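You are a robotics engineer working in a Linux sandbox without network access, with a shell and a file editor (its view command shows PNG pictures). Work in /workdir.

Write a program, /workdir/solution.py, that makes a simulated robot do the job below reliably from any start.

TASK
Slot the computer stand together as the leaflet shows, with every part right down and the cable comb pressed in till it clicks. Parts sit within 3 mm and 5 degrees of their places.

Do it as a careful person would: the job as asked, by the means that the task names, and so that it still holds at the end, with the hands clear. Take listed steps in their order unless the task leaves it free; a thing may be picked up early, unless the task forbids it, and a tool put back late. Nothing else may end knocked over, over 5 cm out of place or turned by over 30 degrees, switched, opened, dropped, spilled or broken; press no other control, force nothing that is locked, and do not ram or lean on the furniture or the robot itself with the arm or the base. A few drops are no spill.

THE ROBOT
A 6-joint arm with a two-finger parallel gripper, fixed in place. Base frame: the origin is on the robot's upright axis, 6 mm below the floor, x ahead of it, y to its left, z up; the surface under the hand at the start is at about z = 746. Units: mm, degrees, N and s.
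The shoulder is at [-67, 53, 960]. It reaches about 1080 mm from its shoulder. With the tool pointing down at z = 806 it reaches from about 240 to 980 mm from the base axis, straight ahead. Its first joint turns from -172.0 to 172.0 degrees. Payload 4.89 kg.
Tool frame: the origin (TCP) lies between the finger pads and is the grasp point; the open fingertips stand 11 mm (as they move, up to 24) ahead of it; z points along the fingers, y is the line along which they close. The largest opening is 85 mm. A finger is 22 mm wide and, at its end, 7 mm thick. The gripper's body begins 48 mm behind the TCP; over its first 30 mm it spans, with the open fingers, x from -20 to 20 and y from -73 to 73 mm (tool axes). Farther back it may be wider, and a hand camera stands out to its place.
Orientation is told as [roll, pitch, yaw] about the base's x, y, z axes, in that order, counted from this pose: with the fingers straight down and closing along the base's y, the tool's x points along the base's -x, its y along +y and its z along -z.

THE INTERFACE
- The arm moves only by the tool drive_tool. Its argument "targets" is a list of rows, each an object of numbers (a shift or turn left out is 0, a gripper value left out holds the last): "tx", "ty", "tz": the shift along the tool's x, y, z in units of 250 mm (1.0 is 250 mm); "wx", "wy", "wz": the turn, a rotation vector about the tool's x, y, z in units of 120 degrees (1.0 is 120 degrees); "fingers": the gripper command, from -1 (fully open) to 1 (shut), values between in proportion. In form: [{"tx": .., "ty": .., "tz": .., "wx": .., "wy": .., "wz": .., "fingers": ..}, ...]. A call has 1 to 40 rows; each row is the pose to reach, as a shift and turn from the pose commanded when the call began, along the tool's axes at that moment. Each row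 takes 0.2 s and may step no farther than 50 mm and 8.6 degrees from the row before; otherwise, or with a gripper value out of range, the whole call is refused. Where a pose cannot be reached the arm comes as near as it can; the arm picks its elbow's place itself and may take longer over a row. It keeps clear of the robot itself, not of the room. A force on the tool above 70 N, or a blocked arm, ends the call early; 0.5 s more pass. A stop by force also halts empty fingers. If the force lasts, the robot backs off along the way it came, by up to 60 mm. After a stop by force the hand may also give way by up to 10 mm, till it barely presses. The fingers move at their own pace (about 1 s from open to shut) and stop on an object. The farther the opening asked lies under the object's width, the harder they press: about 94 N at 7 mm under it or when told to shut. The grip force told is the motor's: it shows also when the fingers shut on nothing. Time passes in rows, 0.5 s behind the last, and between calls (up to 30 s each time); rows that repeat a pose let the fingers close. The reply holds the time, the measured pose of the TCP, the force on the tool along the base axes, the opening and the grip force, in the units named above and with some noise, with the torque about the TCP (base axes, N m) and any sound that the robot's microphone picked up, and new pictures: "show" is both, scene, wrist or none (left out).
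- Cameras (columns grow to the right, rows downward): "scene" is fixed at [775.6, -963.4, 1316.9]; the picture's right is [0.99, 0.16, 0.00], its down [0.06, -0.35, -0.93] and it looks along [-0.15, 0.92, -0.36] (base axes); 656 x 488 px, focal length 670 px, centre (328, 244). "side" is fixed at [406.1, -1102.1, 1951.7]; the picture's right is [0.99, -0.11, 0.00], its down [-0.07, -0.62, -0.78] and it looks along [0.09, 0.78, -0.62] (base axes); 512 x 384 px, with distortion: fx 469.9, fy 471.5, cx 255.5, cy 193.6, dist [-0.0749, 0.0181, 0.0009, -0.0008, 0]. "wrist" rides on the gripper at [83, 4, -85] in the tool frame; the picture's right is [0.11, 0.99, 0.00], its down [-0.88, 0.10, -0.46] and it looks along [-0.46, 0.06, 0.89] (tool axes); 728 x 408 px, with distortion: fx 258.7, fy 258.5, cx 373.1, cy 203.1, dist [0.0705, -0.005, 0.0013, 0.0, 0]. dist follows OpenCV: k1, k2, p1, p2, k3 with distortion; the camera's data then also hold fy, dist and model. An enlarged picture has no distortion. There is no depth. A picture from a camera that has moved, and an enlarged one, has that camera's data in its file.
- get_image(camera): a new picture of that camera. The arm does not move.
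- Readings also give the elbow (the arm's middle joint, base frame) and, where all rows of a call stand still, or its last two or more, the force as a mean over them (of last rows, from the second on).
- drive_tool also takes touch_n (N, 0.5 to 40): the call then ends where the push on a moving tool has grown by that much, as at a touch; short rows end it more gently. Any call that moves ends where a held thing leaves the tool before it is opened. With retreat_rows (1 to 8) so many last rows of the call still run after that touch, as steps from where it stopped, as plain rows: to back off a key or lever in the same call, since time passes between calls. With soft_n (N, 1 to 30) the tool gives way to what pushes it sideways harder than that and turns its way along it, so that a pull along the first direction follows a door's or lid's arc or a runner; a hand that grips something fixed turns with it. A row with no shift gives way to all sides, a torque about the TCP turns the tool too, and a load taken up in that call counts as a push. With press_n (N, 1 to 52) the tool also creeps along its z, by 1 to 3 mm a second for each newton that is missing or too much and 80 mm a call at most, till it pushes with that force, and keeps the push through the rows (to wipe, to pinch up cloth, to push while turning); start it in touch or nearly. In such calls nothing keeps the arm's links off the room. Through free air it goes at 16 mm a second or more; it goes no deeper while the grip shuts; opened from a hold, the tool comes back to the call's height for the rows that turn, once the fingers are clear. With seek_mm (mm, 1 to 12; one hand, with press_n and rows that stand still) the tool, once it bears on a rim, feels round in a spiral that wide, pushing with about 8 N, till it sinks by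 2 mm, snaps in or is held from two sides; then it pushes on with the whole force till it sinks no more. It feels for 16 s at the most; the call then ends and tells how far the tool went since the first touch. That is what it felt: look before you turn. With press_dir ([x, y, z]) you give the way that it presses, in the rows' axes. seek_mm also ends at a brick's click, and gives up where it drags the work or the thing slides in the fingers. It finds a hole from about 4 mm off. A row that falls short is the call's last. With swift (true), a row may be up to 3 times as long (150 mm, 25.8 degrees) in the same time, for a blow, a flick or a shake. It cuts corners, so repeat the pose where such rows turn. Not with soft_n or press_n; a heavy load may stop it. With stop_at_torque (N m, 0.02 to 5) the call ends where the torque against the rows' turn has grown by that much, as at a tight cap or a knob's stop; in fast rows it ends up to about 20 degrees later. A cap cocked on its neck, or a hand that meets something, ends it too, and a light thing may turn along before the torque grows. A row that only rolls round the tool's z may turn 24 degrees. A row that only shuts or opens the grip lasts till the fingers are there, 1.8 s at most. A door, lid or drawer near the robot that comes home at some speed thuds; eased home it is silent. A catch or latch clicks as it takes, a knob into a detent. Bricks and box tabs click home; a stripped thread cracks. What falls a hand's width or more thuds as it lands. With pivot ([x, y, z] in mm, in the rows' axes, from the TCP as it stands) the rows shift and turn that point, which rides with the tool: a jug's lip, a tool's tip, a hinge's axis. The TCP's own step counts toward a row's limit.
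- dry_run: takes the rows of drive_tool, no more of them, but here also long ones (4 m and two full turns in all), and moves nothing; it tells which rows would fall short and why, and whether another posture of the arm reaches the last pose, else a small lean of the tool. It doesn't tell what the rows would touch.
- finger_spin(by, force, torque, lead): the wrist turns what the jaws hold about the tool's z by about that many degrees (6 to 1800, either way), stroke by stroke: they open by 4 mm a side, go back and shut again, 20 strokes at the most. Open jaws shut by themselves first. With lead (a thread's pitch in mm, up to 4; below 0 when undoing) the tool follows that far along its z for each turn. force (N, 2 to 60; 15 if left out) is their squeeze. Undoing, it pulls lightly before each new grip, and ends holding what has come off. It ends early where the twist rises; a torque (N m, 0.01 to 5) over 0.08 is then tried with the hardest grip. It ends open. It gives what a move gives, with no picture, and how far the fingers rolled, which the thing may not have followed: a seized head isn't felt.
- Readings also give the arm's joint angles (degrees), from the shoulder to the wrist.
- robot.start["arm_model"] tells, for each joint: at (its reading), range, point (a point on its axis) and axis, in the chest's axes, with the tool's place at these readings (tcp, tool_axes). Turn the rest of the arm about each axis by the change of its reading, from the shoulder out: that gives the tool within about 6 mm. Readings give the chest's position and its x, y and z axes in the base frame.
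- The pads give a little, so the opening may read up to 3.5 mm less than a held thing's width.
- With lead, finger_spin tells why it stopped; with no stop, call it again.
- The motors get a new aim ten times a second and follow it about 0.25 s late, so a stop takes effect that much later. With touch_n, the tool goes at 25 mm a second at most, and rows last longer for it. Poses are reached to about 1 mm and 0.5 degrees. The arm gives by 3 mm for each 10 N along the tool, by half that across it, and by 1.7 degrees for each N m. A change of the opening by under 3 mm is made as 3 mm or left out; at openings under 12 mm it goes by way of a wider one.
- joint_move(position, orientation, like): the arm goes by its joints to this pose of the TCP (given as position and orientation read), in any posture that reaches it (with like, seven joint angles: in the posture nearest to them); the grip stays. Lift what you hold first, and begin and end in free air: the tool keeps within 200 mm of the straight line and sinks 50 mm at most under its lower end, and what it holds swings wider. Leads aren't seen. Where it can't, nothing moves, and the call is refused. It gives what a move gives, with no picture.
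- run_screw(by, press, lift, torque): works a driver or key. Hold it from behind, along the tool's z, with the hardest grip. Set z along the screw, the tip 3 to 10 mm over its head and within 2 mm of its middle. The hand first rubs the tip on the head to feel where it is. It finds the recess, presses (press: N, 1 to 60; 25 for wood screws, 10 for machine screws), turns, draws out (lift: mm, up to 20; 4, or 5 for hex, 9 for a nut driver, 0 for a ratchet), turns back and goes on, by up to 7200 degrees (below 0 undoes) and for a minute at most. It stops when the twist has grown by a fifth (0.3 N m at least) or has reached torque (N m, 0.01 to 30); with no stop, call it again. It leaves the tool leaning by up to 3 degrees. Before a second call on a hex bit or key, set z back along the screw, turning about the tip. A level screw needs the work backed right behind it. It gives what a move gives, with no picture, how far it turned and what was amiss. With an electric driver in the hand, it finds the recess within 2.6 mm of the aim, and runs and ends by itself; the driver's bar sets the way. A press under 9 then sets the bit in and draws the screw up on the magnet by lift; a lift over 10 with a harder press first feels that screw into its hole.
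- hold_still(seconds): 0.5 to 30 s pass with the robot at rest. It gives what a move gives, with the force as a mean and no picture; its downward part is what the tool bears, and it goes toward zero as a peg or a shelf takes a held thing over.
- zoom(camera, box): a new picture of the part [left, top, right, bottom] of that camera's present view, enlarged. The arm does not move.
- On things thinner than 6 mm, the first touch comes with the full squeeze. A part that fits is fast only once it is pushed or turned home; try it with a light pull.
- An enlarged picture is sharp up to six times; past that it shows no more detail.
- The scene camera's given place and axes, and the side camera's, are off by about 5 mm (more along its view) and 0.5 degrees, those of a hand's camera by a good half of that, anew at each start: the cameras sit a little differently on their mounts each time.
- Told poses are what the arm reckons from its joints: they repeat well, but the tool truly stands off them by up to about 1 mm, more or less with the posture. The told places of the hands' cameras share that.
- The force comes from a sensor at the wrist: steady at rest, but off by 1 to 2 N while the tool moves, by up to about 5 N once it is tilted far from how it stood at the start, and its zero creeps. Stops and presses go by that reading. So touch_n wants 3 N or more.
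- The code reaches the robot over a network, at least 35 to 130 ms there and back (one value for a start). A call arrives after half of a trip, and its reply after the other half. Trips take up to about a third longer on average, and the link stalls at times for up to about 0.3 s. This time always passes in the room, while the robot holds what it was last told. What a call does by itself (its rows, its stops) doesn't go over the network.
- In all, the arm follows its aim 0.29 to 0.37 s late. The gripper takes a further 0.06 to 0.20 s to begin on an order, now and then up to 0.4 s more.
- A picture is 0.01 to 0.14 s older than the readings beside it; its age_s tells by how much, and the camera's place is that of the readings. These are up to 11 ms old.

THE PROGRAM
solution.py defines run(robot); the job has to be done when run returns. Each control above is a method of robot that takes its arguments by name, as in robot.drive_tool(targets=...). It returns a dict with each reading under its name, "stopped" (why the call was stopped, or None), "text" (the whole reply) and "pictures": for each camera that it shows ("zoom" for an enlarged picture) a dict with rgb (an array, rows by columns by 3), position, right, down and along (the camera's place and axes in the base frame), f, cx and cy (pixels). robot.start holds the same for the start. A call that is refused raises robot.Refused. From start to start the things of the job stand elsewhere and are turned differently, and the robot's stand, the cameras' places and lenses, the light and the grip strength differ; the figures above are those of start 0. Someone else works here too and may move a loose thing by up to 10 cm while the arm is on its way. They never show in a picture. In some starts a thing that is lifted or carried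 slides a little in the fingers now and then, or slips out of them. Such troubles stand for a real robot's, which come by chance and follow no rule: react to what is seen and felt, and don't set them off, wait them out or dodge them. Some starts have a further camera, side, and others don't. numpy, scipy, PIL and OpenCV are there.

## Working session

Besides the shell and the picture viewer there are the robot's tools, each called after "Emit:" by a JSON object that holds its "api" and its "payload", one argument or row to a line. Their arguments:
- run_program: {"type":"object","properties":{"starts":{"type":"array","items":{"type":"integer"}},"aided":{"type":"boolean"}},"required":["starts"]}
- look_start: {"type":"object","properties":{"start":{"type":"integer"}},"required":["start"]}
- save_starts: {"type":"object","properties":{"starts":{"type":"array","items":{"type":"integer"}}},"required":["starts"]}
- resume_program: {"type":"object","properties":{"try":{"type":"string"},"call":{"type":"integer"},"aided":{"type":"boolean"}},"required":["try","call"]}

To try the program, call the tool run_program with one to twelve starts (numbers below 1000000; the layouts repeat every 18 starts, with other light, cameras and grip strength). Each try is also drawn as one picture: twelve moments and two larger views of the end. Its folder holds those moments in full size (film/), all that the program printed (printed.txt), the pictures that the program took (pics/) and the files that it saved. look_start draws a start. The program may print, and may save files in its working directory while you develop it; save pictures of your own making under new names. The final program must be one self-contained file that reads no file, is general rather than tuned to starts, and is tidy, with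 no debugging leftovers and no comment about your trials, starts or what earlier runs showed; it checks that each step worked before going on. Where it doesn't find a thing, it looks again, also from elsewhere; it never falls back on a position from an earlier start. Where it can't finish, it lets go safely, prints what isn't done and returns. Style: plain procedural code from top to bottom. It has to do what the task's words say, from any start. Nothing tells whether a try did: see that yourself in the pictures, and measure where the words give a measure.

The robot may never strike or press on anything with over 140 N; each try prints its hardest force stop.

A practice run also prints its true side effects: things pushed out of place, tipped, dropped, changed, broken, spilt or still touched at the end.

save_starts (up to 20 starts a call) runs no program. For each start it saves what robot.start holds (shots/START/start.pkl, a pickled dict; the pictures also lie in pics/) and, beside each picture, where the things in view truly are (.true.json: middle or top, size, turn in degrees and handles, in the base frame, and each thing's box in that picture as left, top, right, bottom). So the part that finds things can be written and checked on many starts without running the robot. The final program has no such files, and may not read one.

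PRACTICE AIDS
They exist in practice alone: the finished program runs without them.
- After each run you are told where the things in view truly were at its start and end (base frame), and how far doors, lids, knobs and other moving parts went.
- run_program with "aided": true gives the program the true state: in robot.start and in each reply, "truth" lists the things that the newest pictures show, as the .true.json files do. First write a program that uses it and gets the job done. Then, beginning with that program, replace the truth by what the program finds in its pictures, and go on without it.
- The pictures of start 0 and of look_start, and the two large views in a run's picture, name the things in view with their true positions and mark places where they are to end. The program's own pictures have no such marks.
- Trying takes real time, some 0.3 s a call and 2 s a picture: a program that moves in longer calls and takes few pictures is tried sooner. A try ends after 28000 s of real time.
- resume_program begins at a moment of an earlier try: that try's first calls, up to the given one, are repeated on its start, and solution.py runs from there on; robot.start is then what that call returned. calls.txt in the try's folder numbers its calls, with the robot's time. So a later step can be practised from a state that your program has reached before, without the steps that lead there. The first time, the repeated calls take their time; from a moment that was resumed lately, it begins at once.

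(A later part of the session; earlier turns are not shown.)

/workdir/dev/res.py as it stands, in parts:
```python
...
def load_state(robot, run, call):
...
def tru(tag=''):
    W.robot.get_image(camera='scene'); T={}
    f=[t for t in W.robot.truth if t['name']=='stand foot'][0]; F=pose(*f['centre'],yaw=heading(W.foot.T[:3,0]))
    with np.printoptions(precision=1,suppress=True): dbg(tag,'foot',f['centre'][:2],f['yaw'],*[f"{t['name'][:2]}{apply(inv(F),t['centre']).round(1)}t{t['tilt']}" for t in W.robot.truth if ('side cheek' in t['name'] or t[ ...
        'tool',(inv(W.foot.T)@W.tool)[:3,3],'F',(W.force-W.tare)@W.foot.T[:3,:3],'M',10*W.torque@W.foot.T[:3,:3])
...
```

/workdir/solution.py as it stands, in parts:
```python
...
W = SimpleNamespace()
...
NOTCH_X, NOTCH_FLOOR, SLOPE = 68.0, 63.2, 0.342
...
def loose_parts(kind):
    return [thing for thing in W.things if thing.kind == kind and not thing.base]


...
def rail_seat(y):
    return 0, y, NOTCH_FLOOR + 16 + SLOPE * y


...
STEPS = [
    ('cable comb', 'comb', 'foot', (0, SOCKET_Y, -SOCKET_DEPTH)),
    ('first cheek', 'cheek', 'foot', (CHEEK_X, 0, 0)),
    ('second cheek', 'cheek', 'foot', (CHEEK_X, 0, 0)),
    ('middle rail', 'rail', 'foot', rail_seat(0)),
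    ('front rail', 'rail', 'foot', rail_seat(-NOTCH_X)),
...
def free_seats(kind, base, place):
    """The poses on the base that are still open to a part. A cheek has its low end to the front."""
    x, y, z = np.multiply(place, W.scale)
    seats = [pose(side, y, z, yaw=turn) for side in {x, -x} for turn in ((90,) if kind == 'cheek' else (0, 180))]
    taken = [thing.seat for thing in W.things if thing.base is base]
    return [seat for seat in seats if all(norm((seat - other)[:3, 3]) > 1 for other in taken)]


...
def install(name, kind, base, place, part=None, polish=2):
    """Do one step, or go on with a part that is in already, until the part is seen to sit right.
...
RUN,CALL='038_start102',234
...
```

```bash
cd /workdir && cat src/10_geom.py src/20_see.py
```

```text
"""Slot the computer stand together: comb, cheeks, plain rail, slotted rails, front stops, rest pads.

Every thing is a set of convex blocks whose edges are matched to the pictures. Poses are 4 x 4
matrices in the base frame; units are mm, degrees and N.
"""
import re
from itertools import product
from types import SimpleNamespace

import cv2
import numpy as np
from scipy.spatial import ConvexHull, KDTree
from scipy.spatial.transform import Rotation

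# What is known so far: the robot, the arm's pose, the cameras' errors, the kit's scale, the things.
W = SimpleNamespace()


class Setback(Exception):
    """A move did not do what it was meant to; the step can be tried again."""


class GiveUp(Exception):
    """The step cannot be done."""


# ---------------------------------------------------------------- poses

def pose(x=0.0, y=0.0, z=0.0, roll=0.0, pitch=0.0, yaw=0.0):
    T = np.eye(4)
    T[:3, :3] = Rotation.from_euler('xyz', [roll, pitch, yaw], degrees=True).as_matrix()
    T[:3, 3] = x, y, z
    return T


def from_step(step):
    """The pose for a shift and a rotation vector in degrees."""
    T = np.eye(4)
    T[:3, :3] = Rotation.from_rotvec(step[3:], degrees=True).as_matrix()
    T[:3, 3] = step[:3]
    return T


def step_between(A, B):
    """The shift and rotation vector that lead from A to B, in the axes of A."""
    T = inv(A) @ B
    return np.r_[T[:3, 3], Rotation.from_matrix(T[:3, :3]).as_rotvec(degrees=True)]


def inv(T):
    return np.linalg.inv(T)


def apply(T, points):
    return np.asarray(points) @ T[:3, :3].T + T[:3, 3]


def norm(vectors):
    return np.linalg.norm(vectors, axis=-1)


def unit(vectors):
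    return vectors / (norm(vectors)[..., None] + 1e-12)


def wrap(angle):
    return (angle + 180.0) % 360.0 - 180.0


def heading(vector):
    return np.degrees(np.arctan2(vector[1], vector[0]))


def raised(T, height):
    return pose(z=height) @ T


def lean_of(T):
    """The angle between a thing's z and the vertical."""
    return np.degrees(np.arccos(np.clip(T[2, 2], -1, 1)))


FINGERS_DOWN = pose(pitch=180)


# ---------------------------------------------------------------- shapes

def block(x, y, z, top=0.0, bottom=0.0, side=0.0):
    """The corners of a box with chamfers at its top, its bottom and its upright edges."""
    corners = []
    for height, inset in ((z[0], bottom), (z[0] + bottom, 0), (z[1] - top, 0), (z[1], top)):
        for a, b in ((max(inset, side), inset), (inset, max(inset, side))):
            corners += product((x[0] + a, x[1] - a), (y[0] + b, y[1] - b), [height])
    return np.unique(np.array(corners, float), axis=0)


def plate(outline, half):
    """The corners of a plate with this outline in x and z."""
    return np.array([(x, y, z) for x, z in outline for y in (-half, half)], float)


def gap_to(solids, points):
    """How far each point is outside the solids at least (below 0 inside)."""
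    return np.min([(points @ planes[:, :-1].T + planes[:, -1]).max(-1) for planes in solids], axis=0)


def shape(blocks, colour, holes=(), unseen=(), shortest=4.0, rounded=False, scaled=True, sways=False):
    """A model: its solids, points on its edges with their two faces, and points on its skin.

    Holes are (x, y, half length, half width) in the plane z = 0. Unseen blocks give no edges.
    Of a rounded model only the outline shows as an edge. Of one that sways along x above z = 0,
    only the edges along x count there.
    """
    hulls = [ConvexHull(corners) for corners in [*blocks, *unseen]]
    solids = [np.unique(hull.equations.round(6), axis=0) for hull in hulls]
    lines, skin = [], []
    for index, hull in enumerate(hulls):
        for i, j in ((i, j) for i, near in enumerate(hull.neighbors) for j in near if i < j):
            faces = hull.equations[[i, j], :3]
            a, b = hull.points[np.intersect1d(hull.simplices[i], hull.simplices[j])]
            skin += list(np.linspace(a, b, 2 + int(norm(b - a) / (3.5 if norm(b - a) < 23 else 8))))
            if faces[0] @ faces[1] < 0.99 and index < len(blocks) and norm(b - a) >= shortest:
                lines.append((a, b, faces[0], faces[1], 0))
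    for x, y, dx, dy in holes:
        rim = np.array([(x - dx, y - dy, 0), (x + dx, y - dy, 0), (x + dx, y + dy, 0), (x - dx, y + dy, 0)])
        lines += [(rim[k - 1], rim[k], (0, 0, 1), (0, 0, 1), 1) for k in range(4)]
    rows = []
    for a, b, face1, face2, hole in lines:
        count = int(2 * np.sqrt(norm(b - a)))
        span = (b - a) / (count + 1)
        rows += [np.r_[a + span * (k + 1), span, face1, face2, hole] for k in range(count)]
    rows = np.array(rows).reshape(-1, 13)
    if sways:
        rows = rows[(rows[:, 2] < 8) | (np.abs(rows[:, 3]) > 2)]
    # Where two blocks join there is no edge: one of its faces lies against the other block.
    for own, other in ((6, 9), (9, 6)):
        face, beside = rows[:, own:own + 3], rows[:, other:other + 3]
        inward = -unit(beside - face * np.sum(face * beside, axis=1, keepdims=True))
        rows = rows[gap_to(solids, rows[:, :3] + 0.1 * face + 0.3 * inward) > 0]
    skin = np.unique(np.round(skin, 1), axis=0)
    return SimpleNamespace(
        solids=solids, hulls=hulls, skin=skin, colour=colour, rounded=rounded, scaled=scaled,
        middle=(skin.min(0) + skin.max(0)) / 2, radius=norm(np.ptp(skin, axis=0)) / 2,
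        points=rows[:, :3], span=rows[:, 3:6], along=unit(rows[:, 3:6]), face1=rows[:, 6:9], face2=rows[:, 9:12],
        hole=rows[:, 12] > 0, end=(np.abs(rows[:, 3]) < 0.5) & (rows[:, 12] == 0))


# The kit at scale 1. Each part's x is its length, and it is gripped across its y. The plane z = 0 is
# the top of the foot, the rack and a rail, the shoulder of a cheek, stop or pad, and the comb's sole.
FOOT_HEIGHT, RACK_HEIGHT, BOARD_HEIGHT = 17.0, 16.0, 8.0
CHEEK_X, SOCKET_Y, SOCKET_DEPTH, PEG_X = 95.0, -35.0, 6.0, 55.0
NOTCH_X, NOTCH_FLOOR, SLOPE = 68.0, 63.2, 0.342


def cheek_shape():
    blocks = [block((x - 10.4, x + 10.4), (-4.5, 4.5), (0, NOTCH_FLOOR + SLOPE * x))
              for x in (-NOTCH_X, 0, NOTCH_X)]
    for left, right in ((-92, -78.4), (-57.6, -10.4), (10.4, 57.6), (78.4, 92)):
        outline = []
        for x, inward in ((left, 1), (right, -1)):
            cut = 0.0 if abs(x) == 92 else 1.8
            rim = x + inward * cut
            outline += [(x, 0), (x, 75 + SLOPE * x - 1.3 * cut), (rim, 75 + SLOPE * rim)]
        blocks.append(plate(outline, 4.5))
    tabs = [block(x, (-4.5, 4.5), (-11, 0), bottom=2) for x in ((-72, -48), (28, 72))]
    return shape(blocks, 'wood', unseen=tabs)


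def rail_shape():
    feet = [block(x, (-10, 10), (-24, -16), bottom=2) for x in ((-130, -99.7), (-90.3, 90.3), (99.7, 130))]
    blocks = [block((-130, 130), (-10, 10), (-16, 0))] + feet
    return shape(blocks, 'wood', holes=[(x, 0, 8.4, 5.4) for x in (-PEG_X, PEG_X)], shortest=5.5)


def pegged_shape(half, height, colour):
    body = block((-half, half), (-10, 10), (0, height), 1.2, 1.2, 1.2)
    return shape([body, block((-8, 8), (-5, 5), (-10, 0), bottom=1.6)], colour, rounded=True)


def comb_shape():
    teeth = [block((x - 3.65, x + 3.65), (-9, 9), (12, 20), top=1) for x in (-12.35, 0, 12.35)]
    return shape([block((-16, 16), (-9, 9), (0, 12), bottom=1.6)] + teeth, 'teal', rounded=True)


def foot_shape(load=()):
    slots = [(x, y, 4.9, half) for x in (-CHEEK_X, CHEEK_X) for y, half in ((-60, 12.4), (50, 22.4))]
    slab = block((-125, 125), (-100, 100), (-FOOT_HEIGHT, 0), side=5)
    return shape([slab, *load], 'wood', holes=slots + [(0, SOCKET_Y, 16.4, 9.4)], shortest=19, sways=True)


def leaflet_shape():
    sheet = plate([(0, 1.5), (2.6, 0), (154.6, 263.5), (152, 265)], 210)
    prop = plate([(20, 0), (193, 0), (193, 3), (120, 200)], 170)
    return shape([sheet], 'white', unseen=[prop], scaled=False)


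SHAPES = {
    'foot': foot_shape(), 'cheek': cheek_shape(), 'rail': rail_shape(), 'comb': comb_shape(),
    'stop': pegged_shape(12, 30, 'orange'), 'pad': pegged_shape(16, 12, 'black'),
    'rack': shape([block((-115, 115), (-120, 120), (-RACK_HEIGHT, 0), side=3)], 'wood', shortest=20),
    'leaflet': leaflet_shape(),
}
KIT = {'rack': 1, 'cheek': 2, 'rail': 3, 'stop': 2, 'comb': 1, 'pad': 2}


def fingertip(opening):
    """How far the fingertips stand ahead of the TCP; they swing on 57 mm links."""
    return np.sqrt(57.0 ** 2 - (opening / 2 - 6) ** 2) - 33.1


def hand_at(T, opening):
    """The gripper with its camera, as a thing."""
    kind = f'hand {opening:.0f}'
    if kind not in SHAPES:
        y, tip = round(opening) / 2, fingertip(opening)
        pad = block((-11, 11), (y, y + 7), (tip - 37, tip))
        back = np.r_[block((-8, 8), (y + 6, y + 12), (tip - 7, tip - 6)),
                     block((-8, 8), (y + 6, y + 14), (tip - 38, tip - 14))]
        links = np.r_[block((-15, 15), (y, y + 29), (tip - 46, tip - 37)),
                      block((-20, 20), (6, 58 + y / 3), (-80, -62 + y / 4))]
        body = np.r_[block((-20, 20), (-20, 20), (-49, -48)), block((-39, 39), (-42, 42), (-150, -80))]
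        rest = [back, back * [1, -1, 1], links, links * [1, -1, 1], body,
                block((-64, -38), (-20, 20), (-145, -85)), block((-48, 48), (-48, 48), (-290, -150), side=25)]
        SHAPES[kind] = shape([pad, pad * [1, -1, 1]], None, unseen=rest, scaled=False)
        camera = shape([block((-22, 32), (-22, 22), (-40, 12))], None).skin + W.mount[:3, 3]
        SHAPES[kind].skin = np.r_[SHAPES[kind].skin, camera]
    return thing_at(kind, T)


def thing_at(kind, T):
    return SimpleNamespace(kind=kind, shape=SHAPES[kind], T=T, score=0.0, match=0.0, holes=0.0, ends=0.0,
                           evidence=0.0, base=None, seat=None)


def scale_of(thing):
    return W.scale if thing.shape.scaled else 1.0


def to_room(thing, points):
    return apply(thing.T, np.asarray(points) * scale_of(thing))


def to_model(thing, points):
    return apply(inv(thing.T), points) / scale_of(thing)


def middle_of(thing):
    return to_room(thing, thing.shape.middle)


def turned(thing, turn):
    """A copy of the thing, turned about its middle by this rotation vector in its own axes."""
    middle = pose(*thing.shape.middle * scale_of(thing))
    return thing_at(thing.kind, thing.T @ middle @ from_step(np.r_[0, 0, 0, turn]) @ inv(middle))


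def is_large(thing):
    return thing.shape.radius > 50


def is_plate(thing):
    return thing.kind in ('foot', 'rack')


def others(*things):
    return [other for other in W.things if all(other is not thing for thing in things)]


# ---------------------------------------------------------------- pictures

def told_pose(picture):
    T = np.eye(4)
    axes = np.c_[picture['right'], picture['down'], picture['along']]
    T[:3, :3], T[:3, 3] = Rotation.from_matrix(axes).as_matrix(), picture['position']
    return T


def lens_of(picture):
    """The camera matrix, for pixels counted from the middle of the first one."""
    return np.array([[picture['f'], 0, picture['cx'] - 0.5],
                     [0, picture.get('fy', picture['f']), picture['cy'] - 0.5], [0, 0, 1]])


def make_view(picture, camera):
    """A picture without distortion, with its camera, its grain and the hand as it stood."""
    K, rgb = lens_of(picture), np.asarray(picture['rgb'], np.float32)
    # A much enlarged picture is shrunk again, which evens out its grain.
    shrink = 2 if K[0, 0] > 740 else 1
    rgb = cv2.resize(rgb, None, fx=1 / shrink, fy=1 / shrink, interpolation=cv2.INTER_AREA)
    K[:2] = (K[:2] + [0, 0, 0.5]) / shrink - [0, 0, 0.5]
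    filled = np.ones(rgb.shape[:2], np.uint8)
    if picture.get('dist') is not None:
        maps = cv2.initUndistortRectifyMap(K, np.array(picture['dist'], float), None, K,
                                           rgb.shape[1::-1], cv2.CV_32F)
        rgb = cv2.remap(rgb, *maps, cv2.INTER_CUBIC, borderMode=cv2.BORDER_REPLICATE)
        filled = cv2.remap(filled, *maps, cv2.INTER_NEAREST)
    filled = cv2.erode(filled, np.ones((9, 9), np.uint8), borderValue=0)
    rgb = cv2.GaussianBlur(rgb.clip(0, 255), (0, 0), 0.8)
    grain = max(0.4, float(np.median(norm(rgb[:, 2:] - rgb[:, :-2]))) / 2)
    return SimpleNamespace(rgb=rgb, filled=filled, K=K, told=told_pose(picture), camera=camera, grain=grain,
                           hand=hand_at(W.tool, W.opening), earlier=None)


def eye_of(view):
    return view.told @ W.camera_error[view.camera]


def pixel_index(view, pixels):
    """Rows and columns of these pixels, kept inside the picture."""
    return tuple((pixels[..., 1 - k].clip(0, view.filled.shape[k] - 1) + 0.5).astype(int) for k in (0, 1))


def project(view, points):
    """Pixels of these points, their places in the camera's axes, and whether the picture has them."""
    local = apply(inv(eye_of(view)), points)
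    pixels = local[..., :2] / np.maximum(local[..., 2:], 1) * view.K.diagonal()[:2] + view.K[:2, 2]
    return pixels, local, (local[..., 2] > 20) & (view.filled[pixel_index(view, pixels)] > 0)


def hidden(points, eye, things, swell):
    """Whether one of these things, swollen by so much, lies between the eye and each point."""
    covered = np.zeros(len(points), bool)
    for thing in things:
        starts, end = to_model(thing, points), to_model(thing, eye)
        for planes in thing.shape.solids:
            at_start = starts @ planes[:, :3].T + planes[:, 3] - swell
            change = planes[:, :3] @ end + planes[:, 3] - swell - at_start
            crossing = -at_start / np.where(change == 0, 1e-9, change)
            enters = np.where(change < 0, crossing, 0).max(1).clip(0)
            covered |= enters < np.where(change >= 0, crossing, 1).min(1).clip(None, 1)
    return covered


def edges_in_sight(thing, eye, blockers):
    """Which of a thing's edge points show from this eye."""
    model = thing.shape
    toward = unit(to_model(thing, eye) - model.points)
    front1, front2 = (np.sum(toward * face, axis=1) > 0.5 * model.hole for face in (model.face1, model.face2))
    shown = np.flatnonzero(front1 ^ front2 if model.rounded else front1 | front2)
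    shown = shown[~hidden(to_room(thing, model.points[shown]), eye, [thing], -0.05)]
    points = to_room(thing, model.points[shown])
    return shown[~hidden(points + 2.5 * unit(eye - points), eye, blockers, 0.7)]


def wide_view():
    return make_view(W.robot.get_image(camera='wrist')['pictures']['wrist'], 'wrist')


def zoomed_views(points, times, count, camera='wrist'):
    """Up to count enlarged pictures that together show as many of these points as they can."""
    lens = W.robot.start['pictures'][camera]
    eye = (W.tool @ W.mount if camera == 'wrist' else told_pose(lens)) @ W.camera_error[camera]
    local = apply(inv(eye), points)
    local = local[local[:, 2] > 0.6 * norm(local[:, :2])]
    if not len(local):
        return []
    distortion = np.zeros(5) if lens.get('dist') is None else np.array(lens['dist'], float)
    pixels = cv2.projectPoints(local, np.zeros(3), np.zeros(3), lens_of(lens), distortion)[0][:, 0]
    size = np.array(np.shape(lens['rgb'])[1::-1], float)
    pixels, half, views = pixels[np.all((pixels > 0) & (pixels < size), axis=1)], size / times / 2, []
    enough = 0.04 * len(pixels)
    centres = np.array(list(product(*np.linspace(half, size - half, 41).T)))
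    while len(views) < count and len(pixels) > enough:
        reach = (np.abs(pixels - centres[:, None]) / half).max(-1)
        best = np.argmax(np.sum((reach < 0.95) * (2 - reach ** 4), axis=1))
        if np.sum(reach[best] < 0.95) <= enough:
            break
        box = np.r_[centres[best] - half, centres[best] + half].clip(0, np.tile(size, 2))
        reply = W.robot.zoom(camera=camera, box=box.tolist())
        views.append(make_view(reply['pictures']['zoom'], camera))
        pixels = pixels[reach[best] >= 0.95]
    return views


# ---------------------------------------------------------------- fitting a model to pictures

def edge_offsets(thing, view, shown, reach):
    """Look across each shown edge, within about reach mm, for where the picture has it.

    Gives the offsets in mm (NaN where there is no edge), the size of a pixel there, the points,
    and the direction in which each offset is measured.
    """
    points = to_room(thing, thing.shape.points[shown])
    along = thing.shape.along[shown] @ thing.T[:3, :3].T
    across = unit(np.cross(along, points - eye_of(view)[:3, 3]))
    pixels = project(view, points)[0]
    tangent = unit(project(view, points + along)[0] - pixels)
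    normal = tangent[:, ::-1] * [-1, 1]
    mm = 1 / np.sum((project(view, points + across)[0] - pixels) * normal, axis=1)
    width = np.maximum(reach / np.abs(mm), 2.0)
    steps = np.arange(-int(width.max()) - 3, int(width.max()) + 4)
    line = pixels[:, None] + steps[:, None] * normal[:, None]
    profile = np.mean([cv2.remap(view.rgb, (line + k * tangent[:, None]).astype(np.float32), None,
                                 cv2.INTER_LINEAR, borderMode=cv2.BORDER_REPLICATE)
                       for k in (-2.4, -1.2, 0, 1.2, 2.4)], axis=0)
    slope = norm(profile[:, 2:] - profile[:, :-2]) / 2
    left, mid, right, steps = slope[:, :-2], slope[:, 1:-1], slope[:, 2:], steps[2:-2]
    peak = (mid >= left) & (mid > right) & (mid > 1.8 * view.grain + 0.004 * norm(profile[:, 2:-2]))
    merit = peak * (np.abs(steps) <= width[:, None]) * np.sqrt(mid) * np.exp(-(steps / width[:, None]) ** 2)
    best = np.arange(len(points)), merit.argmax(1)
    fraction = (left[best] - right[best]) / (2 * (left[best] - 2 * mid[best] + right[best]) - 1e-6)
    return np.where(merit[best] > 0, (steps[best[1]] + fraction) * mm, np.nan), np.abs(mm), points, across


def fit(thing, views, freedom, reach=4.0, camera_freedom=(0, 0), scale_freedom=0.0, blockers=None):
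    """Move a thing's model onto its edges in the views; gives how well it matches (0 to 1).

    Also noted: how well its holes and its ends match, and the sum of the evidence for this pose.
    Freedom says by how much it may be off along and about its own axes; the camera's place and
    turn and the kit's scale are fitted too where they are given freedom.
    """
    blockers = others(thing) if blockers is None else blockers
    spread = np.r_[freedom, np.repeat(camera_freedom, 3), scale_freedom] + 1e-6
    total, sighted = np.zeros(13), None
    thing.match, thing.holes, thing.ends, thing.evidence = 0.0, 0.0, 0.0, -np.inf
    for window in np.geomspace(reach, 0.7, 7):
        if sighted is None or np.abs(step_between(sighted, thing.T)).max() > 1.5:
            sighted = thing.T
            in_sight = [edges_in_sight(thing, eye_of(view)[:3, 3], blockers + [view.hand]) for view in views]
        rows = []
        for view, shown in zip(views, in_sight):
            shown = shown[project(view, to_room(thing, thing.shape.points[shown]))[2]]
            if len(shown):
                offset, mm, points, across = edge_offsets(thing, view, shown, window)
                effects = [sign * np.c_[across @ T[:3, :3],
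                                        np.radians(np.cross(points - T[:3, 3], across)) @ T[:3, :3]]
                           for sign, T in ((1, thing.T), (-1, eye_of(view)))]
                growth = np.sum((points - thing.T[:3, 3]) * across, axis=1)
                rows.append(np.c_[effects[0], effects[1], growth, offset, mm, thing.shape.hole[shown],
                                  thing.shape.end[shown]])
        if sum(map(len, rows)) < 12:
            return 0.0
        rows = np.concatenate(rows)
        found = ~np.isnan(rows[:, 13])
        effect, offset, mm, hole = rows[:, :13], np.nan_to_num(rows[:, 13]), rows[:, 14], rows[:, 15] > 0
        change = np.zeros(13)
        for tolerance in (0.6, 0.4, 0.25, 0.25):
            miss = (offset - effect @ change) / np.maximum(tolerance * window, 0.5 * mm)
            weight = found / (1 + miss ** 2) ** 2 / (0.3 ** 2 + mm ** 2)
            change = np.linalg.solve(effect.T * weight @ effect + np.diag(spread ** -2),
                                     effect.T @ (weight * offset) - total / spread ** 2)
        total += change
        thing.T = thing.T @ from_step(change[:6])
        W.camera_error[views[0].camera] = W.camera_error[views[0].camera] @ from_step(change[6:12])
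        W.scale *= 1 + change[12]
    agrees = found * np.exp(-((offset - effect @ change) / (0.45 + 0.5 * mm)) ** 2)
    thing.match = agrees[~hole].sum() / (np.sum(~hole) + 3)
    thing.holes = agrees[hole].sum() / (np.sum(hole) + 3)
    thing.ends = (agrees @ rows[:, 16] + 1) / (rows[:, 16].sum() + 2)
    # A tilted pose needs more proof than a level one. A rail's ends and notches tell the most.
    doubt = 0.6 + 0.08 * (np.abs(thing.T[2, :3]).max() < 0.9999) - 0.3 * rows[:, 16] * (thing.kind == 'rail')
    thing.evidence = np.sum((agrees - doubt)[~hole]) + max(0, np.sum(agrees[hole] - 0.35))
    return thing.match


def level_freedom(thing, shift=10.0, rise=10.0, turn=10.0, tip=0.0):
    """Freedom in a thing's own axes for sliding, rising, turning about the vertical and tipping."""
    upright = thing.T[2, :3] ** 2
    upright = np.where(upright < 0.02, 0, np.where(upright > 0.98, 1, upright))
    return np.r_[shift + (rise - shift) * upright, tip + (turn - tip) * upright]


def close_views(thing, count):
    """Enlarged pictures of a thing from where the hand is, as large as count of them allow."""
    eye = W.tool @ W.mount
    shown = edges_in_sight(thing, eye[:3, 3], others(thing) + [hand_at(W.tool, W.opening)])
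    shown = np.repeat(shown, 1 + 5 * thing.shape.end[shown] * (thing.kind == 'rail'))
    distance = norm(middle_of(thing) - eye[:3, 3])
    times = np.clip(0.8 * count ** 0.75 * distance / (thing.shape.radius + 12), 1.7, 5)
    return zoomed_views(to_room(thing, thing.shape.points[shown]), times, count)
```

Emit:
{"api": "resume_program", "payload": {
  "try": "044_start102",
  "call": 362,
  "aided": true
}}

```text
start 102: the program crashed; ended at 505 s after 0 calls; force stops 0; side effects: none; picture: runs/045_start102/film.png
truly, at the start (base frame, mm): stand foot middle [579.0, 300.0, 754.0], turned 35.0 degrees; side cheek middle [333.0, 598.0, 808.0], turned -23.0 degrees; side cheek middle [378.0, 578.0, 808.0], turned -23.0 degrees; slotted rail middle [821.0, 62.0, 765.0], turned -151.0 degrees; plain rail middle [790.0, 100.0, 765.0], turned 26.0 degrees; slotted rail middle [741.0, 174.0, 765.0], turned 24.0 degrees; front stop middle [264.0, 413.0, 765.0], turned -115.0 degrees; front stop middle [479.0, 536.0, 771.0], turned 157.0 degrees; rest pad middle [373.0, 311.0, 756.0], turned 85.0 degrees; rest pad middle [424.0, 559.0, 762.0], turned 157.0 degrees; cable comb middle [513.0, 645.0, 771.0], turned 85.0 degrees; rail board middle [781.0, 123.0, 749.0], turned -61.0 degrees
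truly, at the end (base frame, mm): stand foot middle [579.0, 300.0, 754.0], turned 35.0 degrees; side cheek middle [502.0, 246.0, 809.0], turned 35.0 degrees; side cheek middle [656.0, 355.0, 809.0], turned 35.0 degrees; slotted rail middle [540.0, 355.0, 851.0], turned -145.0 degrees; plain rail middle [580.0, 301.0, 834.0], turned 35.0 degrees; slotted rail middle [618.0, 245.0, 806.0], turned 35.0 degrees; front stop middle [264.0, 413.0, 765.0], turned -115.0 degrees; front stop middle [479.0, 536.0, 771.0], turned 157.0 degrees; rest pad middle [373.0, 311.0, 756.0], turned 85.0 degrees; rest pad middle [424.0, 559.0, 762.0], turned 157.0 degrees; cable comb middle [599.0, 272.0, 765.0], turned 35.0 degrees; computer stand leaflet middle [812.0, 552.0, 878.0], turned -38.0 degrees; rail board middle [781.0, 123.0, 749.0], turned -61.0 degrees; cheek rack middle [410.0, 565.0, 753.0], turned -23.0 degrees
Traceback (most recent call last):
  File "solution.py", line 1865, in run
    try: _run(spy)
         ~~~~^^^^^
  File "solution.py", line 1898, in _run
    rear=loose_parts('rail')[0]; rear.base=W.foot; rear.seat=free_seats('rail',W.foot,rail_seat(NOTCH_X))[0]; rear.T=W.foot.T@rear.seat
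                                                             ~~~~~~~~~~^^^^^^^^^^^^^^^^^^^^^^^^^^^^^^^^^^
  File "solution.py", line 1498, in free_seats
    return [seat for seat in seats if all(norm((seat - other)[:3, 3]) > 1 for other in taken)]
                                      ~~~^^^^^^^^^^^^^^^^^^^^^^^^^^^^^^^^^^^^^^^^^^^^^^^^^^^^
  File "solution.py", line 1498, in <genexpr>
    return [seat for seat in seats if all(norm((seat - other)[:3, 3]) > 1 for other in taken)]
                                                ~~~~~^~~~~~~
TypeError: unsupported operand type(s) for -: 'float' and 'NoneType'
```

```bash
cd /workdir && cat dev/res.py && cat > dev/exp.py <<'EOF'
def _run(robot):
    load_state(robot, RUN, CALL); W.aim=W.tool
    for rear in loose_parts('rail')[:1]:
        rear.seat=free_seats('rail',W.foot,rail_seat(NOTCH_X))[0]; rear.base=W.foot; rear.T=W.foot.T@rear.seat
    R=sorted([t for t in W.things if t.kind=='rail'],key=lambda t:t.seat[1,3]); placed=dict(zip(('front rail','middle rail','rear rail'),R),foot=W.foot)
    for polish, (name, kind, base, place) in product((1, 0), STEPS[3:6]):
        placed[name] = install(name, kind, placed[base], place, placed.pop(name), polish); tru(name)
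EOF
grep -n "^RUN,CALL" solution.py
```

```text
# ======== development: go on from a logged moment
def load_state(robot, run, call):
    now=robot.start; f=open(f'/workdir/runs/{run}/log.pkl','rb'); robot.start=pickle.load(f); begin(robot); S=[]; first=None
    def put(e):
        s=e['state']; W.scale,W.table,W.camera_error,W.grip=s['scale'],s['table'],dict(s['err']),s['grip']; W.things=[thing_at(k,T) for k,T,f in s['things']]
        W.foot=W.things[0]; W.aim,W.spots,W.sounds,W.zone=s['aim'],np.array(s['spots']),s['sounds'],s['zone']; W.held=None if s['held'] is None else W.things[s['held']]
        for t,(k,T,f) in zip(W.things,s['things']): vars(t).update(f); t.base=None if f['base'] is None else W.things[f['base']]
    while True:
        e=pickle.load(f)
        if e['tag'].startswith('take_stock'):
            W.tool,W.opening=e['tool'],e['opening']; S.append(make_view(dict(e['pic'],rgb=cv2.imdecode(e['pic']['rgb'],1)),'wrist'))
        elif S and not first:
            first=1; put(e); W.survey=S; W.black=gripper_colour(S); W.board=ConvexHull(np.concatenate([to_room(t,t.shape.points)[:,:2] for t in loose_parts('rail')])).equations
            for view in S: view.rgb[silhouette(view, [thing for thing in W.things if thing.kind in HOLDS])] = 255, 0, 255
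        if e['n']>=call: break
    put(e); take_readings(now); W.tare=W.force
def tru(tag=''):
    W.robot.get_image(camera='scene'); T={}
    f=[t for t in W.robot.truth if t['name']=='stand foot'][0]; F=pose(*f['centre'],yaw=heading(W.foot.T[:3,0]))
    with np.printoptions(precision=1,suppress=True): dbg(tag,'foot',f['centre'][:2],f['yaw'],*[f"{t['name'][:2]}{apply(inv(F),t['centre']).round(1)}t{t['tilt']}" for t in W.robot.truth if ('side cheek' in t['name'] or t['name'].endswith('rail')) and norm(np.array(t['centre'])-f['centre'])<150],
        'tool',(inv(W.foot.T)@W.tool)[:3,3],'F',(W.force-W.tare)@W.foot.T[:3,:3],'M',10*W.torque@W.foot.T[:3,:3])
_tr=take_readings
def take_readings(r):
    W.torque=np.array(r['wrist_torque']); return _tr(r)
1895:RUN,CALL='038_start102',234
```

```bash
cd /workdir && cat src/30_find.py src/40_move.py
```

```text
# ---------------------------------------------------------------- searching pictures for a thing

DIRECTIONS = 12
OUTLOOKS = unit(np.array([way for way in product(range(-3, 4), repeat=3) if max(np.abs(way)) == 3]))


def edge_maps(rgb, grain, gain=125):
    """For each direction, where the picture has an edge that runs that way."""
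    level = np.log(rgb + 15 + 10 * grain)
    dx, dy = (cv2.Sobel(level, cv2.CV_32F, k, 1 - k, scale=gain) for k in (1, 0))
    edges = cv2.Canny(dx.astype(np.int16), dy.astype(np.int16), 22, 40, L2gradient=True) > 0
    rise = np.arctan2(2 * np.sum(dx * dy, axis=2), np.sum(dx * dx - dy * dy, axis=2)) / 2
    return np.uint8([edges & (np.abs(np.cos(rise - k * np.pi / DIRECTIONS)) < 0.27) for k in range(DIRECTIONS)])


def silhouette(view, things):
    """The pixels on and just around these things."""
    mask = np.zeros_like(view.filled)
    for thing in things:
        for hull in thing.shape.hulls:
            pixels, local, _ = project(view, to_room(thing, hull.points))
            if local[:, 2].max() > 20:
                outline = cv2.convexHull(pixels.astype(np.int32))
                cv2.drawContours(cv2.fillConvexPoly(mask, outline, 1), [outline], 0, 1, 7)
    return mask > 0


def sight_of(view, colour):
    """What a view shows of things not yet known: how much of their colour each pixel has, and for each
    direction the pixels to the nearest edge that runs that way (-1 where nothing is seen).

    Edges of known things do not count, nor does what an earlier view from the same place showed already.
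    """
    edges, shade, known = edge_maps(view.rgb, view.grain), tint(view, colour), np.zeros_like(view.filled)
    for thing in others(W.held):
        shown = edges_in_sight(thing, eye_of(view)[:3, 3], others(thing))
        (a, _, there), (b, _, _) = (project(view, to_room(thing, (thing.shape.points + side * thing.shape.span)[shown]))
                                    for side in (-0.6, 0.6))
        cv2.polylines(known, list(np.int32(np.stack([a, b], axis=1)[there] + 0.5)), False, 1, 2)
    edges[:, known > 0] = 0
    if view.earlier:
        ground = apply(view.hand.T, list(product((-200, 50), (-200, 200), [view.hand.T[2, 3] - W.table])))
        warp = cv2.getPerspectiveTransform(*(np.float32(project(each, ground)[0]) for each in (view.earlier, view)))
        old = cv2.warpPerspective(view.earlier.rgb, warp, known.shape[::-1], borderMode=cv2.BORDER_REPLICATE)
        edges[np.array([cv2.dilate(each, np.ones((3, 3))) for each in edge_maps(old, view.grain, 190)]) > 0] = 0
        ratio = np.log((view.rgb + 20) / (old + 20))
        ratio -= np.median(ratio[::4, ::4], axis=(0, 1))
        light = ratio.mean(2)
        change = 12 * norm(ratio - light[..., None]) + 5 * np.maximum(light, -0.2 - light).clip(0) - 0.4
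        shade = cv2.erode(change, np.ones((3, 3))).clip(0, 1) * shade
    seen = (view.filled > 0) & ~silhouette(view, [view.hand])
    distances = [np.where(seen, cv2.distanceTransform(1 - each, cv2.DIST_L2, 3).clip(0, 999), -1) for each in edges]
    return view, shade, np.array(distances, np.float16)


def tint(view, colour):
    """How much of this colour each pixel has; about 0 where there is none, and 1 or more on the thing."""
    level = np.percentile(view.rgb[::4, ::4], 40 if colour == 'white' else 70)
    r, g, b = np.log((view.rgb + 8) / (level + 8)).transpose(2, 0, 1)
    if colour == 'wood':
        return (5 * (r - b - 0.1)).clip(0, 1)
    if colour == 'white':
        return (2 * np.minimum(r, b)).clip(0, 3)
    if colour == 'orange':
        return (2 * (1.4 * r - b - 0.65)).clip(0, 3)
    if colour == 'teal':
        return (2.5 * (g - r - 0.2)).clip(0, 3)
    # Unlike a shadow on the table or on wood, a black thing has the hue of the black gripper.
    dark = (-2.5 * np.maximum(np.maximum(r, g), b)).clip(0, 1.5)
    r, g, b = r - W.black[0], g - W.black[1], b - W.black[2]
    return dark / (1 + ((r - b - 0.05) / 0.24) ** 4 + ((g - (r + b) / 2) / 0.1) ** 4)


def gripper_colour(views):
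    pixels = [view.rgb[cv2.erode(silhouette(view, [view.hand]) * view.filled, np.ones((25, 25))) > 0]
              for view in views]
    return np.log(np.median(np.concatenate(pixels), axis=0) + 8)


def rests_of(model):
    """The poses in which a model lies still on the plane z = 0, with its middle over the origin."""
    planes = np.unique(ConvexHull(np.concatenate([h.points for h in model.hulls])).equations.round(5), axis=0)
    centre = np.average([hull.points.mean(0) for hull in model.hulls], 0, [h.volume for h in model.hulls])
    rests = []
    for *down, offset in planes:
        T = pose(z=-offset, roll=heading((-down[2], -down[1])), pitch=np.degrees(np.arcsin(down[0])))
        ring = apply(T, centre) * [1, 1, 0] + np.array(list(product((-2, 2), (-2, 2), [0])))
        if gap_to([planes], apply(inv(T), ring)).max() < 0.01:
            rests.append(pose(*-apply(T, model.middle)[:2]) @ T)
    return rests


def coarse_scores(model, turns, middles, floors, sights, tolerance, count):
    """How well the model's edges and colour show at each pose: scaled axes, middle and height of its floor."""
    chosen = np.flatnonzero(~model.hole | (model is SHAPES['foot']))
    chosen = chosen[np.linspace(0, len(chosen) - 1, count).astype(int)]
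    offsets, along = model.points[chosen] - model.middle, model.along[chosen]
    above = turns[:, 2] @ offsets.T > (floors - middles[:, 2] - 2)[:, None]
    total, contrast, weight = np.zeros((3, len(middles)))
    blockers = [thing for thing in others(W.held) if not is_plate(thing)]
    for view, colour, distances in sights:
        eye, lens, centre = eye_of(view), np.float32(view.K.diagonal()[:2]), np.float32(view.K[:2, 2])
        local = np.float32(apply(inv(eye), middles))
        there = np.all(np.abs(local[:, :2]) < local[:, 2:] * centre / lens + 0.7 * model.radius, axis=1)
        there[there] = ~hidden(middles[there], eye[:3, 3], blockers, 0)
        axes, local = np.float32(eye[:3, :3].T @ turns[there]).swapaxes(1, 2), local[there, None]
        spokes, runs = np.float32(offsets) @ axes, np.float32(along) @ axes
        depth = np.maximum((local + spokes)[..., 2:], 20)
        slopes = (local + spokes)[..., :2] / depth
        runs, spokes = (lens * (way[..., :2] - slopes * way[..., 2:]) / depth for way in (runs, spokes))
        pixels = slopes * lens + centre
        direction = np.rint(np.arctan2(runs[..., 1], runs[..., 0]) * (DIRECTIONS / np.pi)).astype(int)
        distance = distances[(direction % DIRECTIONS, *pixel_index(view, pixels))]
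        toward = -np.sum(axes * local, axis=2)
        front1, front2 = (toward @ face[chosen].T > np.sum(offsets * face[chosen], axis=1)
                          for face in (model.face1, model.face2))
        shown = (front1 ^ front2 if model.rounded else front1 | front2) & (distance >= 0) & above[there]
        shown &= ~model.covered[:, chosen][np.argmax(toward @ OUTLOOKS.T, axis=1)]
        near = shown * np.minimum(1, 12 * model.radius / norm(local)) ** 2
        total[there] += np.sum(near / (1 + (distance / (0.7 + tolerance * lens[0] / depth[..., 0])) ** 2), axis=1)
        weight[there] += near.sum(1)
        if model.colour != 'wood':
            inner, outer = (colour[pixel_index(view, pixels + part * spokes / model.radius ** 0.5)]
                            for part in (-1.7, 1.7))
            contrast[there] += np.sum(near * (inner - outer), axis=1)
    weight += 0.1 * count
    return total / weight * (np.tanh(1.5 * contrast / weight) if model.colour != 'wood' else 1)


def lies_of(kind, any_face=False):
    """The ways a thing may lie: its pose on what bears it, and the height of that over the table."""
    rests = rests_of(SHAPES[kind])
    if any_face:
        rests = [T for T in rests if apply(T, SHAPES[kind].middle)[2] < 25 or lean_of(T) < 1]
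        rests = [T for T in rests if kind == 'cheek' or min(T[2, :2]) > -0.01]
        heights = {'rail': (4, 17, 35, 60, 85, 110), 'cheek': (0, 17, 35)}
        lies = list(product(rests, heights.get(kind, (0, BOARD_HEIGHT, RACK_HEIGHT))))
    else:
        heights = {'foot': [0], 'rack': [0], 'leaflet': [0], 'cheek': [], 'rail': [BOARD_HEIGHT]}
        lies = list(product([pose(z=-SHAPES[kind].skin[:, 2].min())], heights.get(kind, [0, RACK_HEIGHT])))
    return lies + [(pose(), RACK_HEIGHT)] * (kind in ('cheek', 'stop', 'pad'))


def plate_gaps(places):
    """How far each place is, seen from above, outside the foot and the rack."""
    gaps = np.full(len(places), 1000.0)
    for thing in W.things:
        if is_plate(thing):
            local = np.abs(to_model(thing, places)) - thing.shape.skin.max(0)
            gaps = np.minimum(gaps, local[:, :2].max(1))
    return gaps


def seeds_for(kind, sights, grid, lies, anywhere):
    """Rows of a middle, a lie and the colour seen there, where the thing could be."""
    model, seeds = SHAPES[kind], []
    heights = np.array([apply(T, model.middle)[2] + support for T, support in lies]) * W.scale
    for level in np.unique(np.round(heights / 8)):
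        places, total, weight = grid + [0, 0, 8 * level], 0.25 * (kind == 'leaflet'), 0.3
        for view, colour, distances in sights:
            pixels, _, there = project(view, places)
            there &= distances[(0, *pixel_index(view, pixels))] >= 0
            total, weight = total + there * colour[pixel_index(view, pixels)].clip(0, 1.5), weight + there
        share = total / weight
        likely = np.flatnonzero(share > 0.25)
        for thing in others(W.held):
            likely = likely[gap_to(thing.shape.solids, to_model(thing, places[likely])) > -4]
        for lie in np.flatnonzero(np.round(heights / 8) == level):
            outward = 1 if lies[lie][1] == RACK_HEIGHT else -1
            borne = likely[(outward * plate_gaps(places[likely]) < 5) | anywhere]
            seeds.append(np.c_[grid[borne] + [0, 0, heights[lie]], [lie] * len(borne), share[borne]])
    return np.concatenate(seeds)


def overlaps(guess):
    """Whether a guess lies in the table or in a known thing of its kind."""
    model = guess.shape
    core = to_room(guess, model.middle + 0.6 * (model.skin - model.middle))
    return clearance(core, [thing for thing in others(guess) if thing.kind == guess.kind]) < -1


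def search(kind, views, centre, radius, count, any_face=False, any_scale=False, apart=25.0):
    """The likeliest poses for a thing of this kind within the radius, as things with a score and a scale."""
    model, lies, random = SHAPES[kind], lies_of(kind, any_face), W.random
    step, alone = min(max(model.radius / 20, 4), radius / 8), thing_at(kind, pose())
    model.covered = np.array([hidden(to_room(alone, model.points), 1000 * way, [alone], -1) for way in OUTLOOKS])
    sights = [sight_of(view, model.colour) for view in views]
    grid = np.array(list(product(*[np.arange(-radius, radius, step)] * 2, [0.0])))
    grid = grid[norm(grid) < radius] + [*centre[:2], W.table]
    seeds = seeds_for(kind, sights, grid[in_zone(grid)], lies, any_face) if views else []
    if not len(seeds):
        return []
    size = min(100000 if any_scale or any_face else 60000, int(len(seeds) * model.radius / 2))
    seeds = random.choice(seeds, size, p=seeds[:, 4] ** 3 / np.sum(seeds[:, 4] ** 3))
    scales = (0.88, 1.12) if any_scale else (W.scale, W.scale)
    # A guess: its middle, yaw, scale, lie and tilt. The best of each neighbourhood breeds the next round.
    propped = any_face and model.radius > 50
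    tilts = random.normal(size=(size, 2)) * propped * np.minimum(seeds[:, 2:3] - W.table, 60) / 3
    guesses = np.c_[seeds[:, :3], random.uniform(0, 360, size), random.uniform(*scales, size), seeds[:, 3], tilts]
    spread = step * np.array([1, 1, 1 if any_scale or propped else 0.1, 70 / model.radius, 0.005, 0,
                              0.7 * propped, 0.7 * propped])
    for part, points, cells in ((1, 40, 600), (0.7, 80, 200), (0.5, 120, 80), (0.3, 160, 40), (0.2, 160, 40)):
        guesses[:, 4] = guesses[:, 4].clip(*scales)
        turns = Rotation.from_euler('zxy', guesses[:, [3, 6, 7]], degrees=True).as_matrix()
        turns = turns @ np.array([T[:3, :3] for T, _ in lies])[guesses[:, 5].astype(int)]
        floors = W.table + W.scale * np.array([-99 if propped else support or -99 for _, support in lies])[guesses[:, 5].astype(int)]
        scores = np.concatenate([
            coarse_scores(model, turns[some] * guesses[some, 4, None, None], guesses[some, :3], floors[some],
                          sights, part * step, points)
            for some in np.array_split(np.arange(len(guesses)), len(guesses) // 2000 + 1)])
        order = np.argsort(-scores)
        cell = np.round(guesses[order][:, [0, 1, 3, 5]] / [3 * step, 3 * step, 30, 1])
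        kept = order[np.sort(np.unique(cell, axis=0, return_index=True)[1])[:cells]]
        best, children = guesses[kept], np.repeat(guesses[kept], int(300 / cells ** 0.5), axis=0)
        guesses = np.r_[best, children + random.normal(size=children.shape) * spread * part * 0.7]
    found = []
    for guess, turn, score in zip(best, turns[kept], scores[kept]):
        thing = thing_at(kind, pose(*guess[:3] - guess[4] * turn @ model.middle))
        thing.T[:3, :3], thing.guess, thing.score = turn, guess, score
        if not any(norm(other.guess[:2] - guess[:2]) < apart if apart else other.guess[5] == guess[5]
                   and abs(wrap(2 * (other.guess[3] - guess[3]))) < 40 for other in found) and not overlaps(thing):
            found.append(thing)
    return found[:count]


# ---------------------------------------------------------------- moving

def take_readings(reply):
    W.tool = pose(*reply['position'], *reply['orientation']) @ FINGERS_DOWN
    W.opening, W.force = reply['gripper_width'], np.array(reply['wrist_force'])
    for line in reply['text'].splitlines():
        if line.startswith('heard'):
            W.sounds += re.findall('snap|click|pop', line)
    return reply


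def begin(robot):
    start, arm = robot.start, robot.start['arm_model']
    W.robot, W.things, W.spots, W.sounds, W.survey = robot, [], [], [], []
    W.foot = W.zone = W.held = W.grip = W.lost_at = None
    W.scale, W.table, W.room, W.random = 1.0, 742.0, 85.0, np.random.default_rng(0)
    W.camera_error = {camera: np.eye(4) for camera in start['pictures']}
    take_readings(start)
    W.aim, W.tare = W.tool, W.force
    W.mount = inv(W.tool) @ told_pose(start['pictures']['wrist'])
    joints, axes = np.array(arm['point']), np.array(arm['axis'])
    W.shoulder = joints[0] + start['chest position']
    W.arm_length = sum(norm(np.cross(joints[k + 1] - joints[k], axes[1])) for k in (2, 3))
    W.side_step = (joints[6] - joints[0]) @ axes[1]
    W.link_length = abs((joints[6] - joints[5]) @ axes[5])
    W.hand_length = (arm['tcp'] - joints[5]) @ axes[6]


def posture(T):
    """For a pose of the tool: the first and last joints' angles, the arm's stretch, the wrist's housings."""
    wrist = T[:3, 3] - W.hand_length * T[:3, 2] - W.shoulder
    first = np.arctan2(wrist[1], wrist[0]) - np.arcsin(min(W.side_step / norm(wrist[:2]), 1))
    sideways = np.array([-np.sin(first), np.cos(first), 0])
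    knuckle = wrist - W.link_length * unit(np.cross(T[:3, 2], sideways))
    return SimpleNamespace(first=np.degrees(first), last=heading(sideways @ T[:3, 1::-1]),
                           stretch=norm(knuckle - W.side_step * sideways),
                           housings=W.shoulder + [knuckle, knuckle - W.side_step * sideways])


def in_reach(T):
    """Whether the arm can take this pose with its wrist over the work area."""
    arm = posture(T)
    return (200 < arm.stretch < W.arm_length - 6 and abs(arm.last) < 170
            and in_zone(apply(T, (0, 0, -W.hand_length)), near=1000))


def clearance(points, obstacles, floor=True):
    """The least gap between these points and the obstacles or the table, up to 40 mm."""
    least = min(40.0, points[:, 2].min() - W.table) if floor else 40.0
    for thing in obstacles:
        near = points[norm(points - middle_of(thing)) < thing.shape.radius + 50]
        if len(near):
            doubt = 8 * (thing.kind == 'leaflet')
            least = min(least, gap_to(thing.shape.solids, to_model(thing, near)).min() - doubt)
    return least


def hand_points(T, opening):
    """Points on the hand and the wrist."""
    ball = 60 * unit(np.array(list(product((-1, 0, 1), repeat=3))))
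    return np.concatenate([apply(T, hand_at(T, opening).shape.skin), *(posture(T).housings[:, None] + ball)])


def loaded_points(T, opening):
    """Points on the hand, the wrist and what the hand holds."""
    load = [apply(T @ W.grip, W.held.shape.skin * W.scale)] if W.held else []
    return np.concatenate([hand_points(T, opening), *load])


def in_zone(places, near=380):
    """Whether places lie over the work area, which stretches to the left and right of the foot."""
    if W.zone is None:
        return np.ones(np.shape(places)[:-1], bool)
    ahead, aside, _ = apply(inv(W.zone), places).T
    return np.maximum(ahead / 380, -ahead / near) ** 4 + (aside / 560) ** 4 < 1


def is_free(T, gap=20.0):
    """Whether the hand can go to this pose with room to spare."""
    points = loaded_points(T, W.opening)
    return in_reach(T) and points[:, 2].min() > W.table + 60 and clearance(points, others(W.held)) > gap


def way_out(points, obstacles, directions=(), gap=1.2):
    """The shortest shift, along one of these directions, after which the points can rise freely; or None."""
    points = points[points[:, 2] < W.table + 150]
    column = np.arange(12, 125, 14)[:, None, None] * [0, 0, 1]
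    directions = list(directions) or [np.zeros(3)]
    for distance in range(0, 160, 8):
        for way in directions:
            if all(clearance(points + distance * way + up, obstacles, floor=False) > gap for up in column):
                return distance * way
        directions = [way for way in directions
                      if way.any() and clearance(points + (distance + 8) * way, obstacles, floor=False) > gap]


def yaw_of(T):
    """The tool's turn about the vertical, apart from its lean."""
    R = (T @ FINGERS_DOWN)[:3, :3]
    return heading((R[0, 0] + R[1, 1], R[1, 0] - R[0, 1]))


def way_between(A, B, stride):
    """Poses along the straight way from A to B, within reach, turning the way round that the wrist allows."""
    turn, a, b = wrap(yaw_of(B) - yaw_of(A)), posture(A), posture(B)
    turn += 360 * round((wrap(b.first - a.first) - b.last + a.last - turn) / 360)
    start, end = (step_between(np.eye(4), T @ FINGERS_DOWN @ pose(yaw=-yaw_of(T))) for T in (A, B))
    count = int(max(norm((end - start)[:3]) / stride, abs(turn) / 7.5 + norm((end - start)[3:]) / 5)) + 1
    way = []
    for part in np.arange(1, count + 1) / count:
        T = from_step(start + part * (end - start)) @ pose(yaw=yaw_of(A) + part * turn) @ FINGERS_DOWN
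        beyond = posture(T).stretch - max(W.arm_length - 6, a.stretch, b.stretch)
        within = min(420, norm(A[:2, 3]), norm(B[:2, 3])) - norm(T[:2, 3]) - 1
        T[:2, 3] += (max(within, 0) - 1.1 * max(beyond, 0)) * unit(T[:2, 3] - W.shoulder[:2])
        way += [T] if max(beyond, within) <= 0 else [between((way or [A])[-1], T), T]
    return way


def between(A, B):
    return A @ from_step(step_between(A, B) / 2)


def drive(way, opening=None, **options):
    """Send poses as rows; gives why they were stopped. Rows count from W.aim, the pose last commanded."""
    for first in range(0, len(way), 20):
        chunk = way[first:first + 20]
        steps = [step_between(W.aim, T) / np.repeat([250, 120], 3) for T in chunk]
        rows = [dict(zip(('tx', 'ty', 'tz', 'wx', 'wy', 'wz'), step.tolist())) for step in steps]
        if opening is not None:
            rows[0]['fingers'] = float(np.clip(1 - opening / 42.5, -1, 1))
        reply = take_readings(W.robot.drive_tool(targets=rows, **options))
        W.aim = W.tool if 'out of reach' in reply['text'] else chunk[-1]
        stopped = reply['stopped'] or ('out of reach' if norm(step_between(W.aim, chunk[-1])) > 4 else None)
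        if stopped:
            on_line = 'touch_n' in options and 'line' in stopped
            W.aim = raised(W.aim, W.tool[2, 3] - W.aim[2, 3]) if on_line else W.tool
        if W.held:
            W.held.T = W.tool @ W.grip
            if 'left the tool' in (stopped or '') or W.opening < 4:
                lose(W.held)
                raise Setback('it slipped out of the fingers')
        if stopped:
            return stopped


def move(*stations, stride=30.0, opening=None, **options):
    """Go through the stations in straight lines."""
    way = [T for A, B in zip((W.aim,) + stations, stations) for T in way_between(A, B, stride)]
    return drive(way, opening, **options)


def set_fingers(opening):
    drive([W.aim], opening)


def travel(goal, opening=None):
    """Go up, across and down to the goal, high enough for the hand and its load to clear all things."""
    stations, apart = [goal], step_between(W.aim, goal)
    if norm(goal[:2, 3] - W.aim[:2, 3]) > 8 or norm(apart[3:]) > 5:
        for height in min(W.aim[2, 3], goal[2, 3]) + np.arange(0, 400, 15):
            ends = [raised(T, max(0, height - T[2, 3])) for T in (W.aim, goal)]
            swept = np.concatenate([loaded_points(T, max(W.opening, opening or 0))[k % 3::3]
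                                    for k, T in enumerate([ends[0]] + way_between(*ends, 15.0))])
            if swept[:, 2].min() > W.table + 65 and clearance(swept, others(W.held)) > 18:
                break
        for T in ends:
            T[:2, 3] -= 1.2 * max(posture(T).stretch - W.arm_length + 4, 0) * unit(T[:2, 3] - W.shoulder[:2])
        stations = [ends[0], ends[0], ends[1], ends[1], goal]
    play = np.repeat([0.65, 0.35], 3)
    for way in (stations, [goal]):
        stopped = move(*way, goal, goal, opening=opening)
        W.aim, W.tare = W.tool @ from_step(step_between(W.tool, W.aim).clip(-play, play)), W.force
        if stopped or norm(W.tool[:3, 3] - goal[:3, 3]) < 1.5:
            break
    if stopped or norm(W.tool[:3, 3] - goal[:3, 3]) > 5:
        raise Setback('the arm was stopped on its way')


def viewpoint(target, distance, yaw, slant=15.0, roll=0.0, pitch=0.0):
    """The tool's pose that has the target at this distance from the camera, slant degrees off its z."""
    T = pose(*target, roll, pitch, yaw) @ FINGERS_DOWN
    back = distance * np.array([np.sin(np.radians(slant)), 0, -np.cos(np.radians(slant))])
    return T @ pose(*(back - W.mount[:3, 3]))
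```

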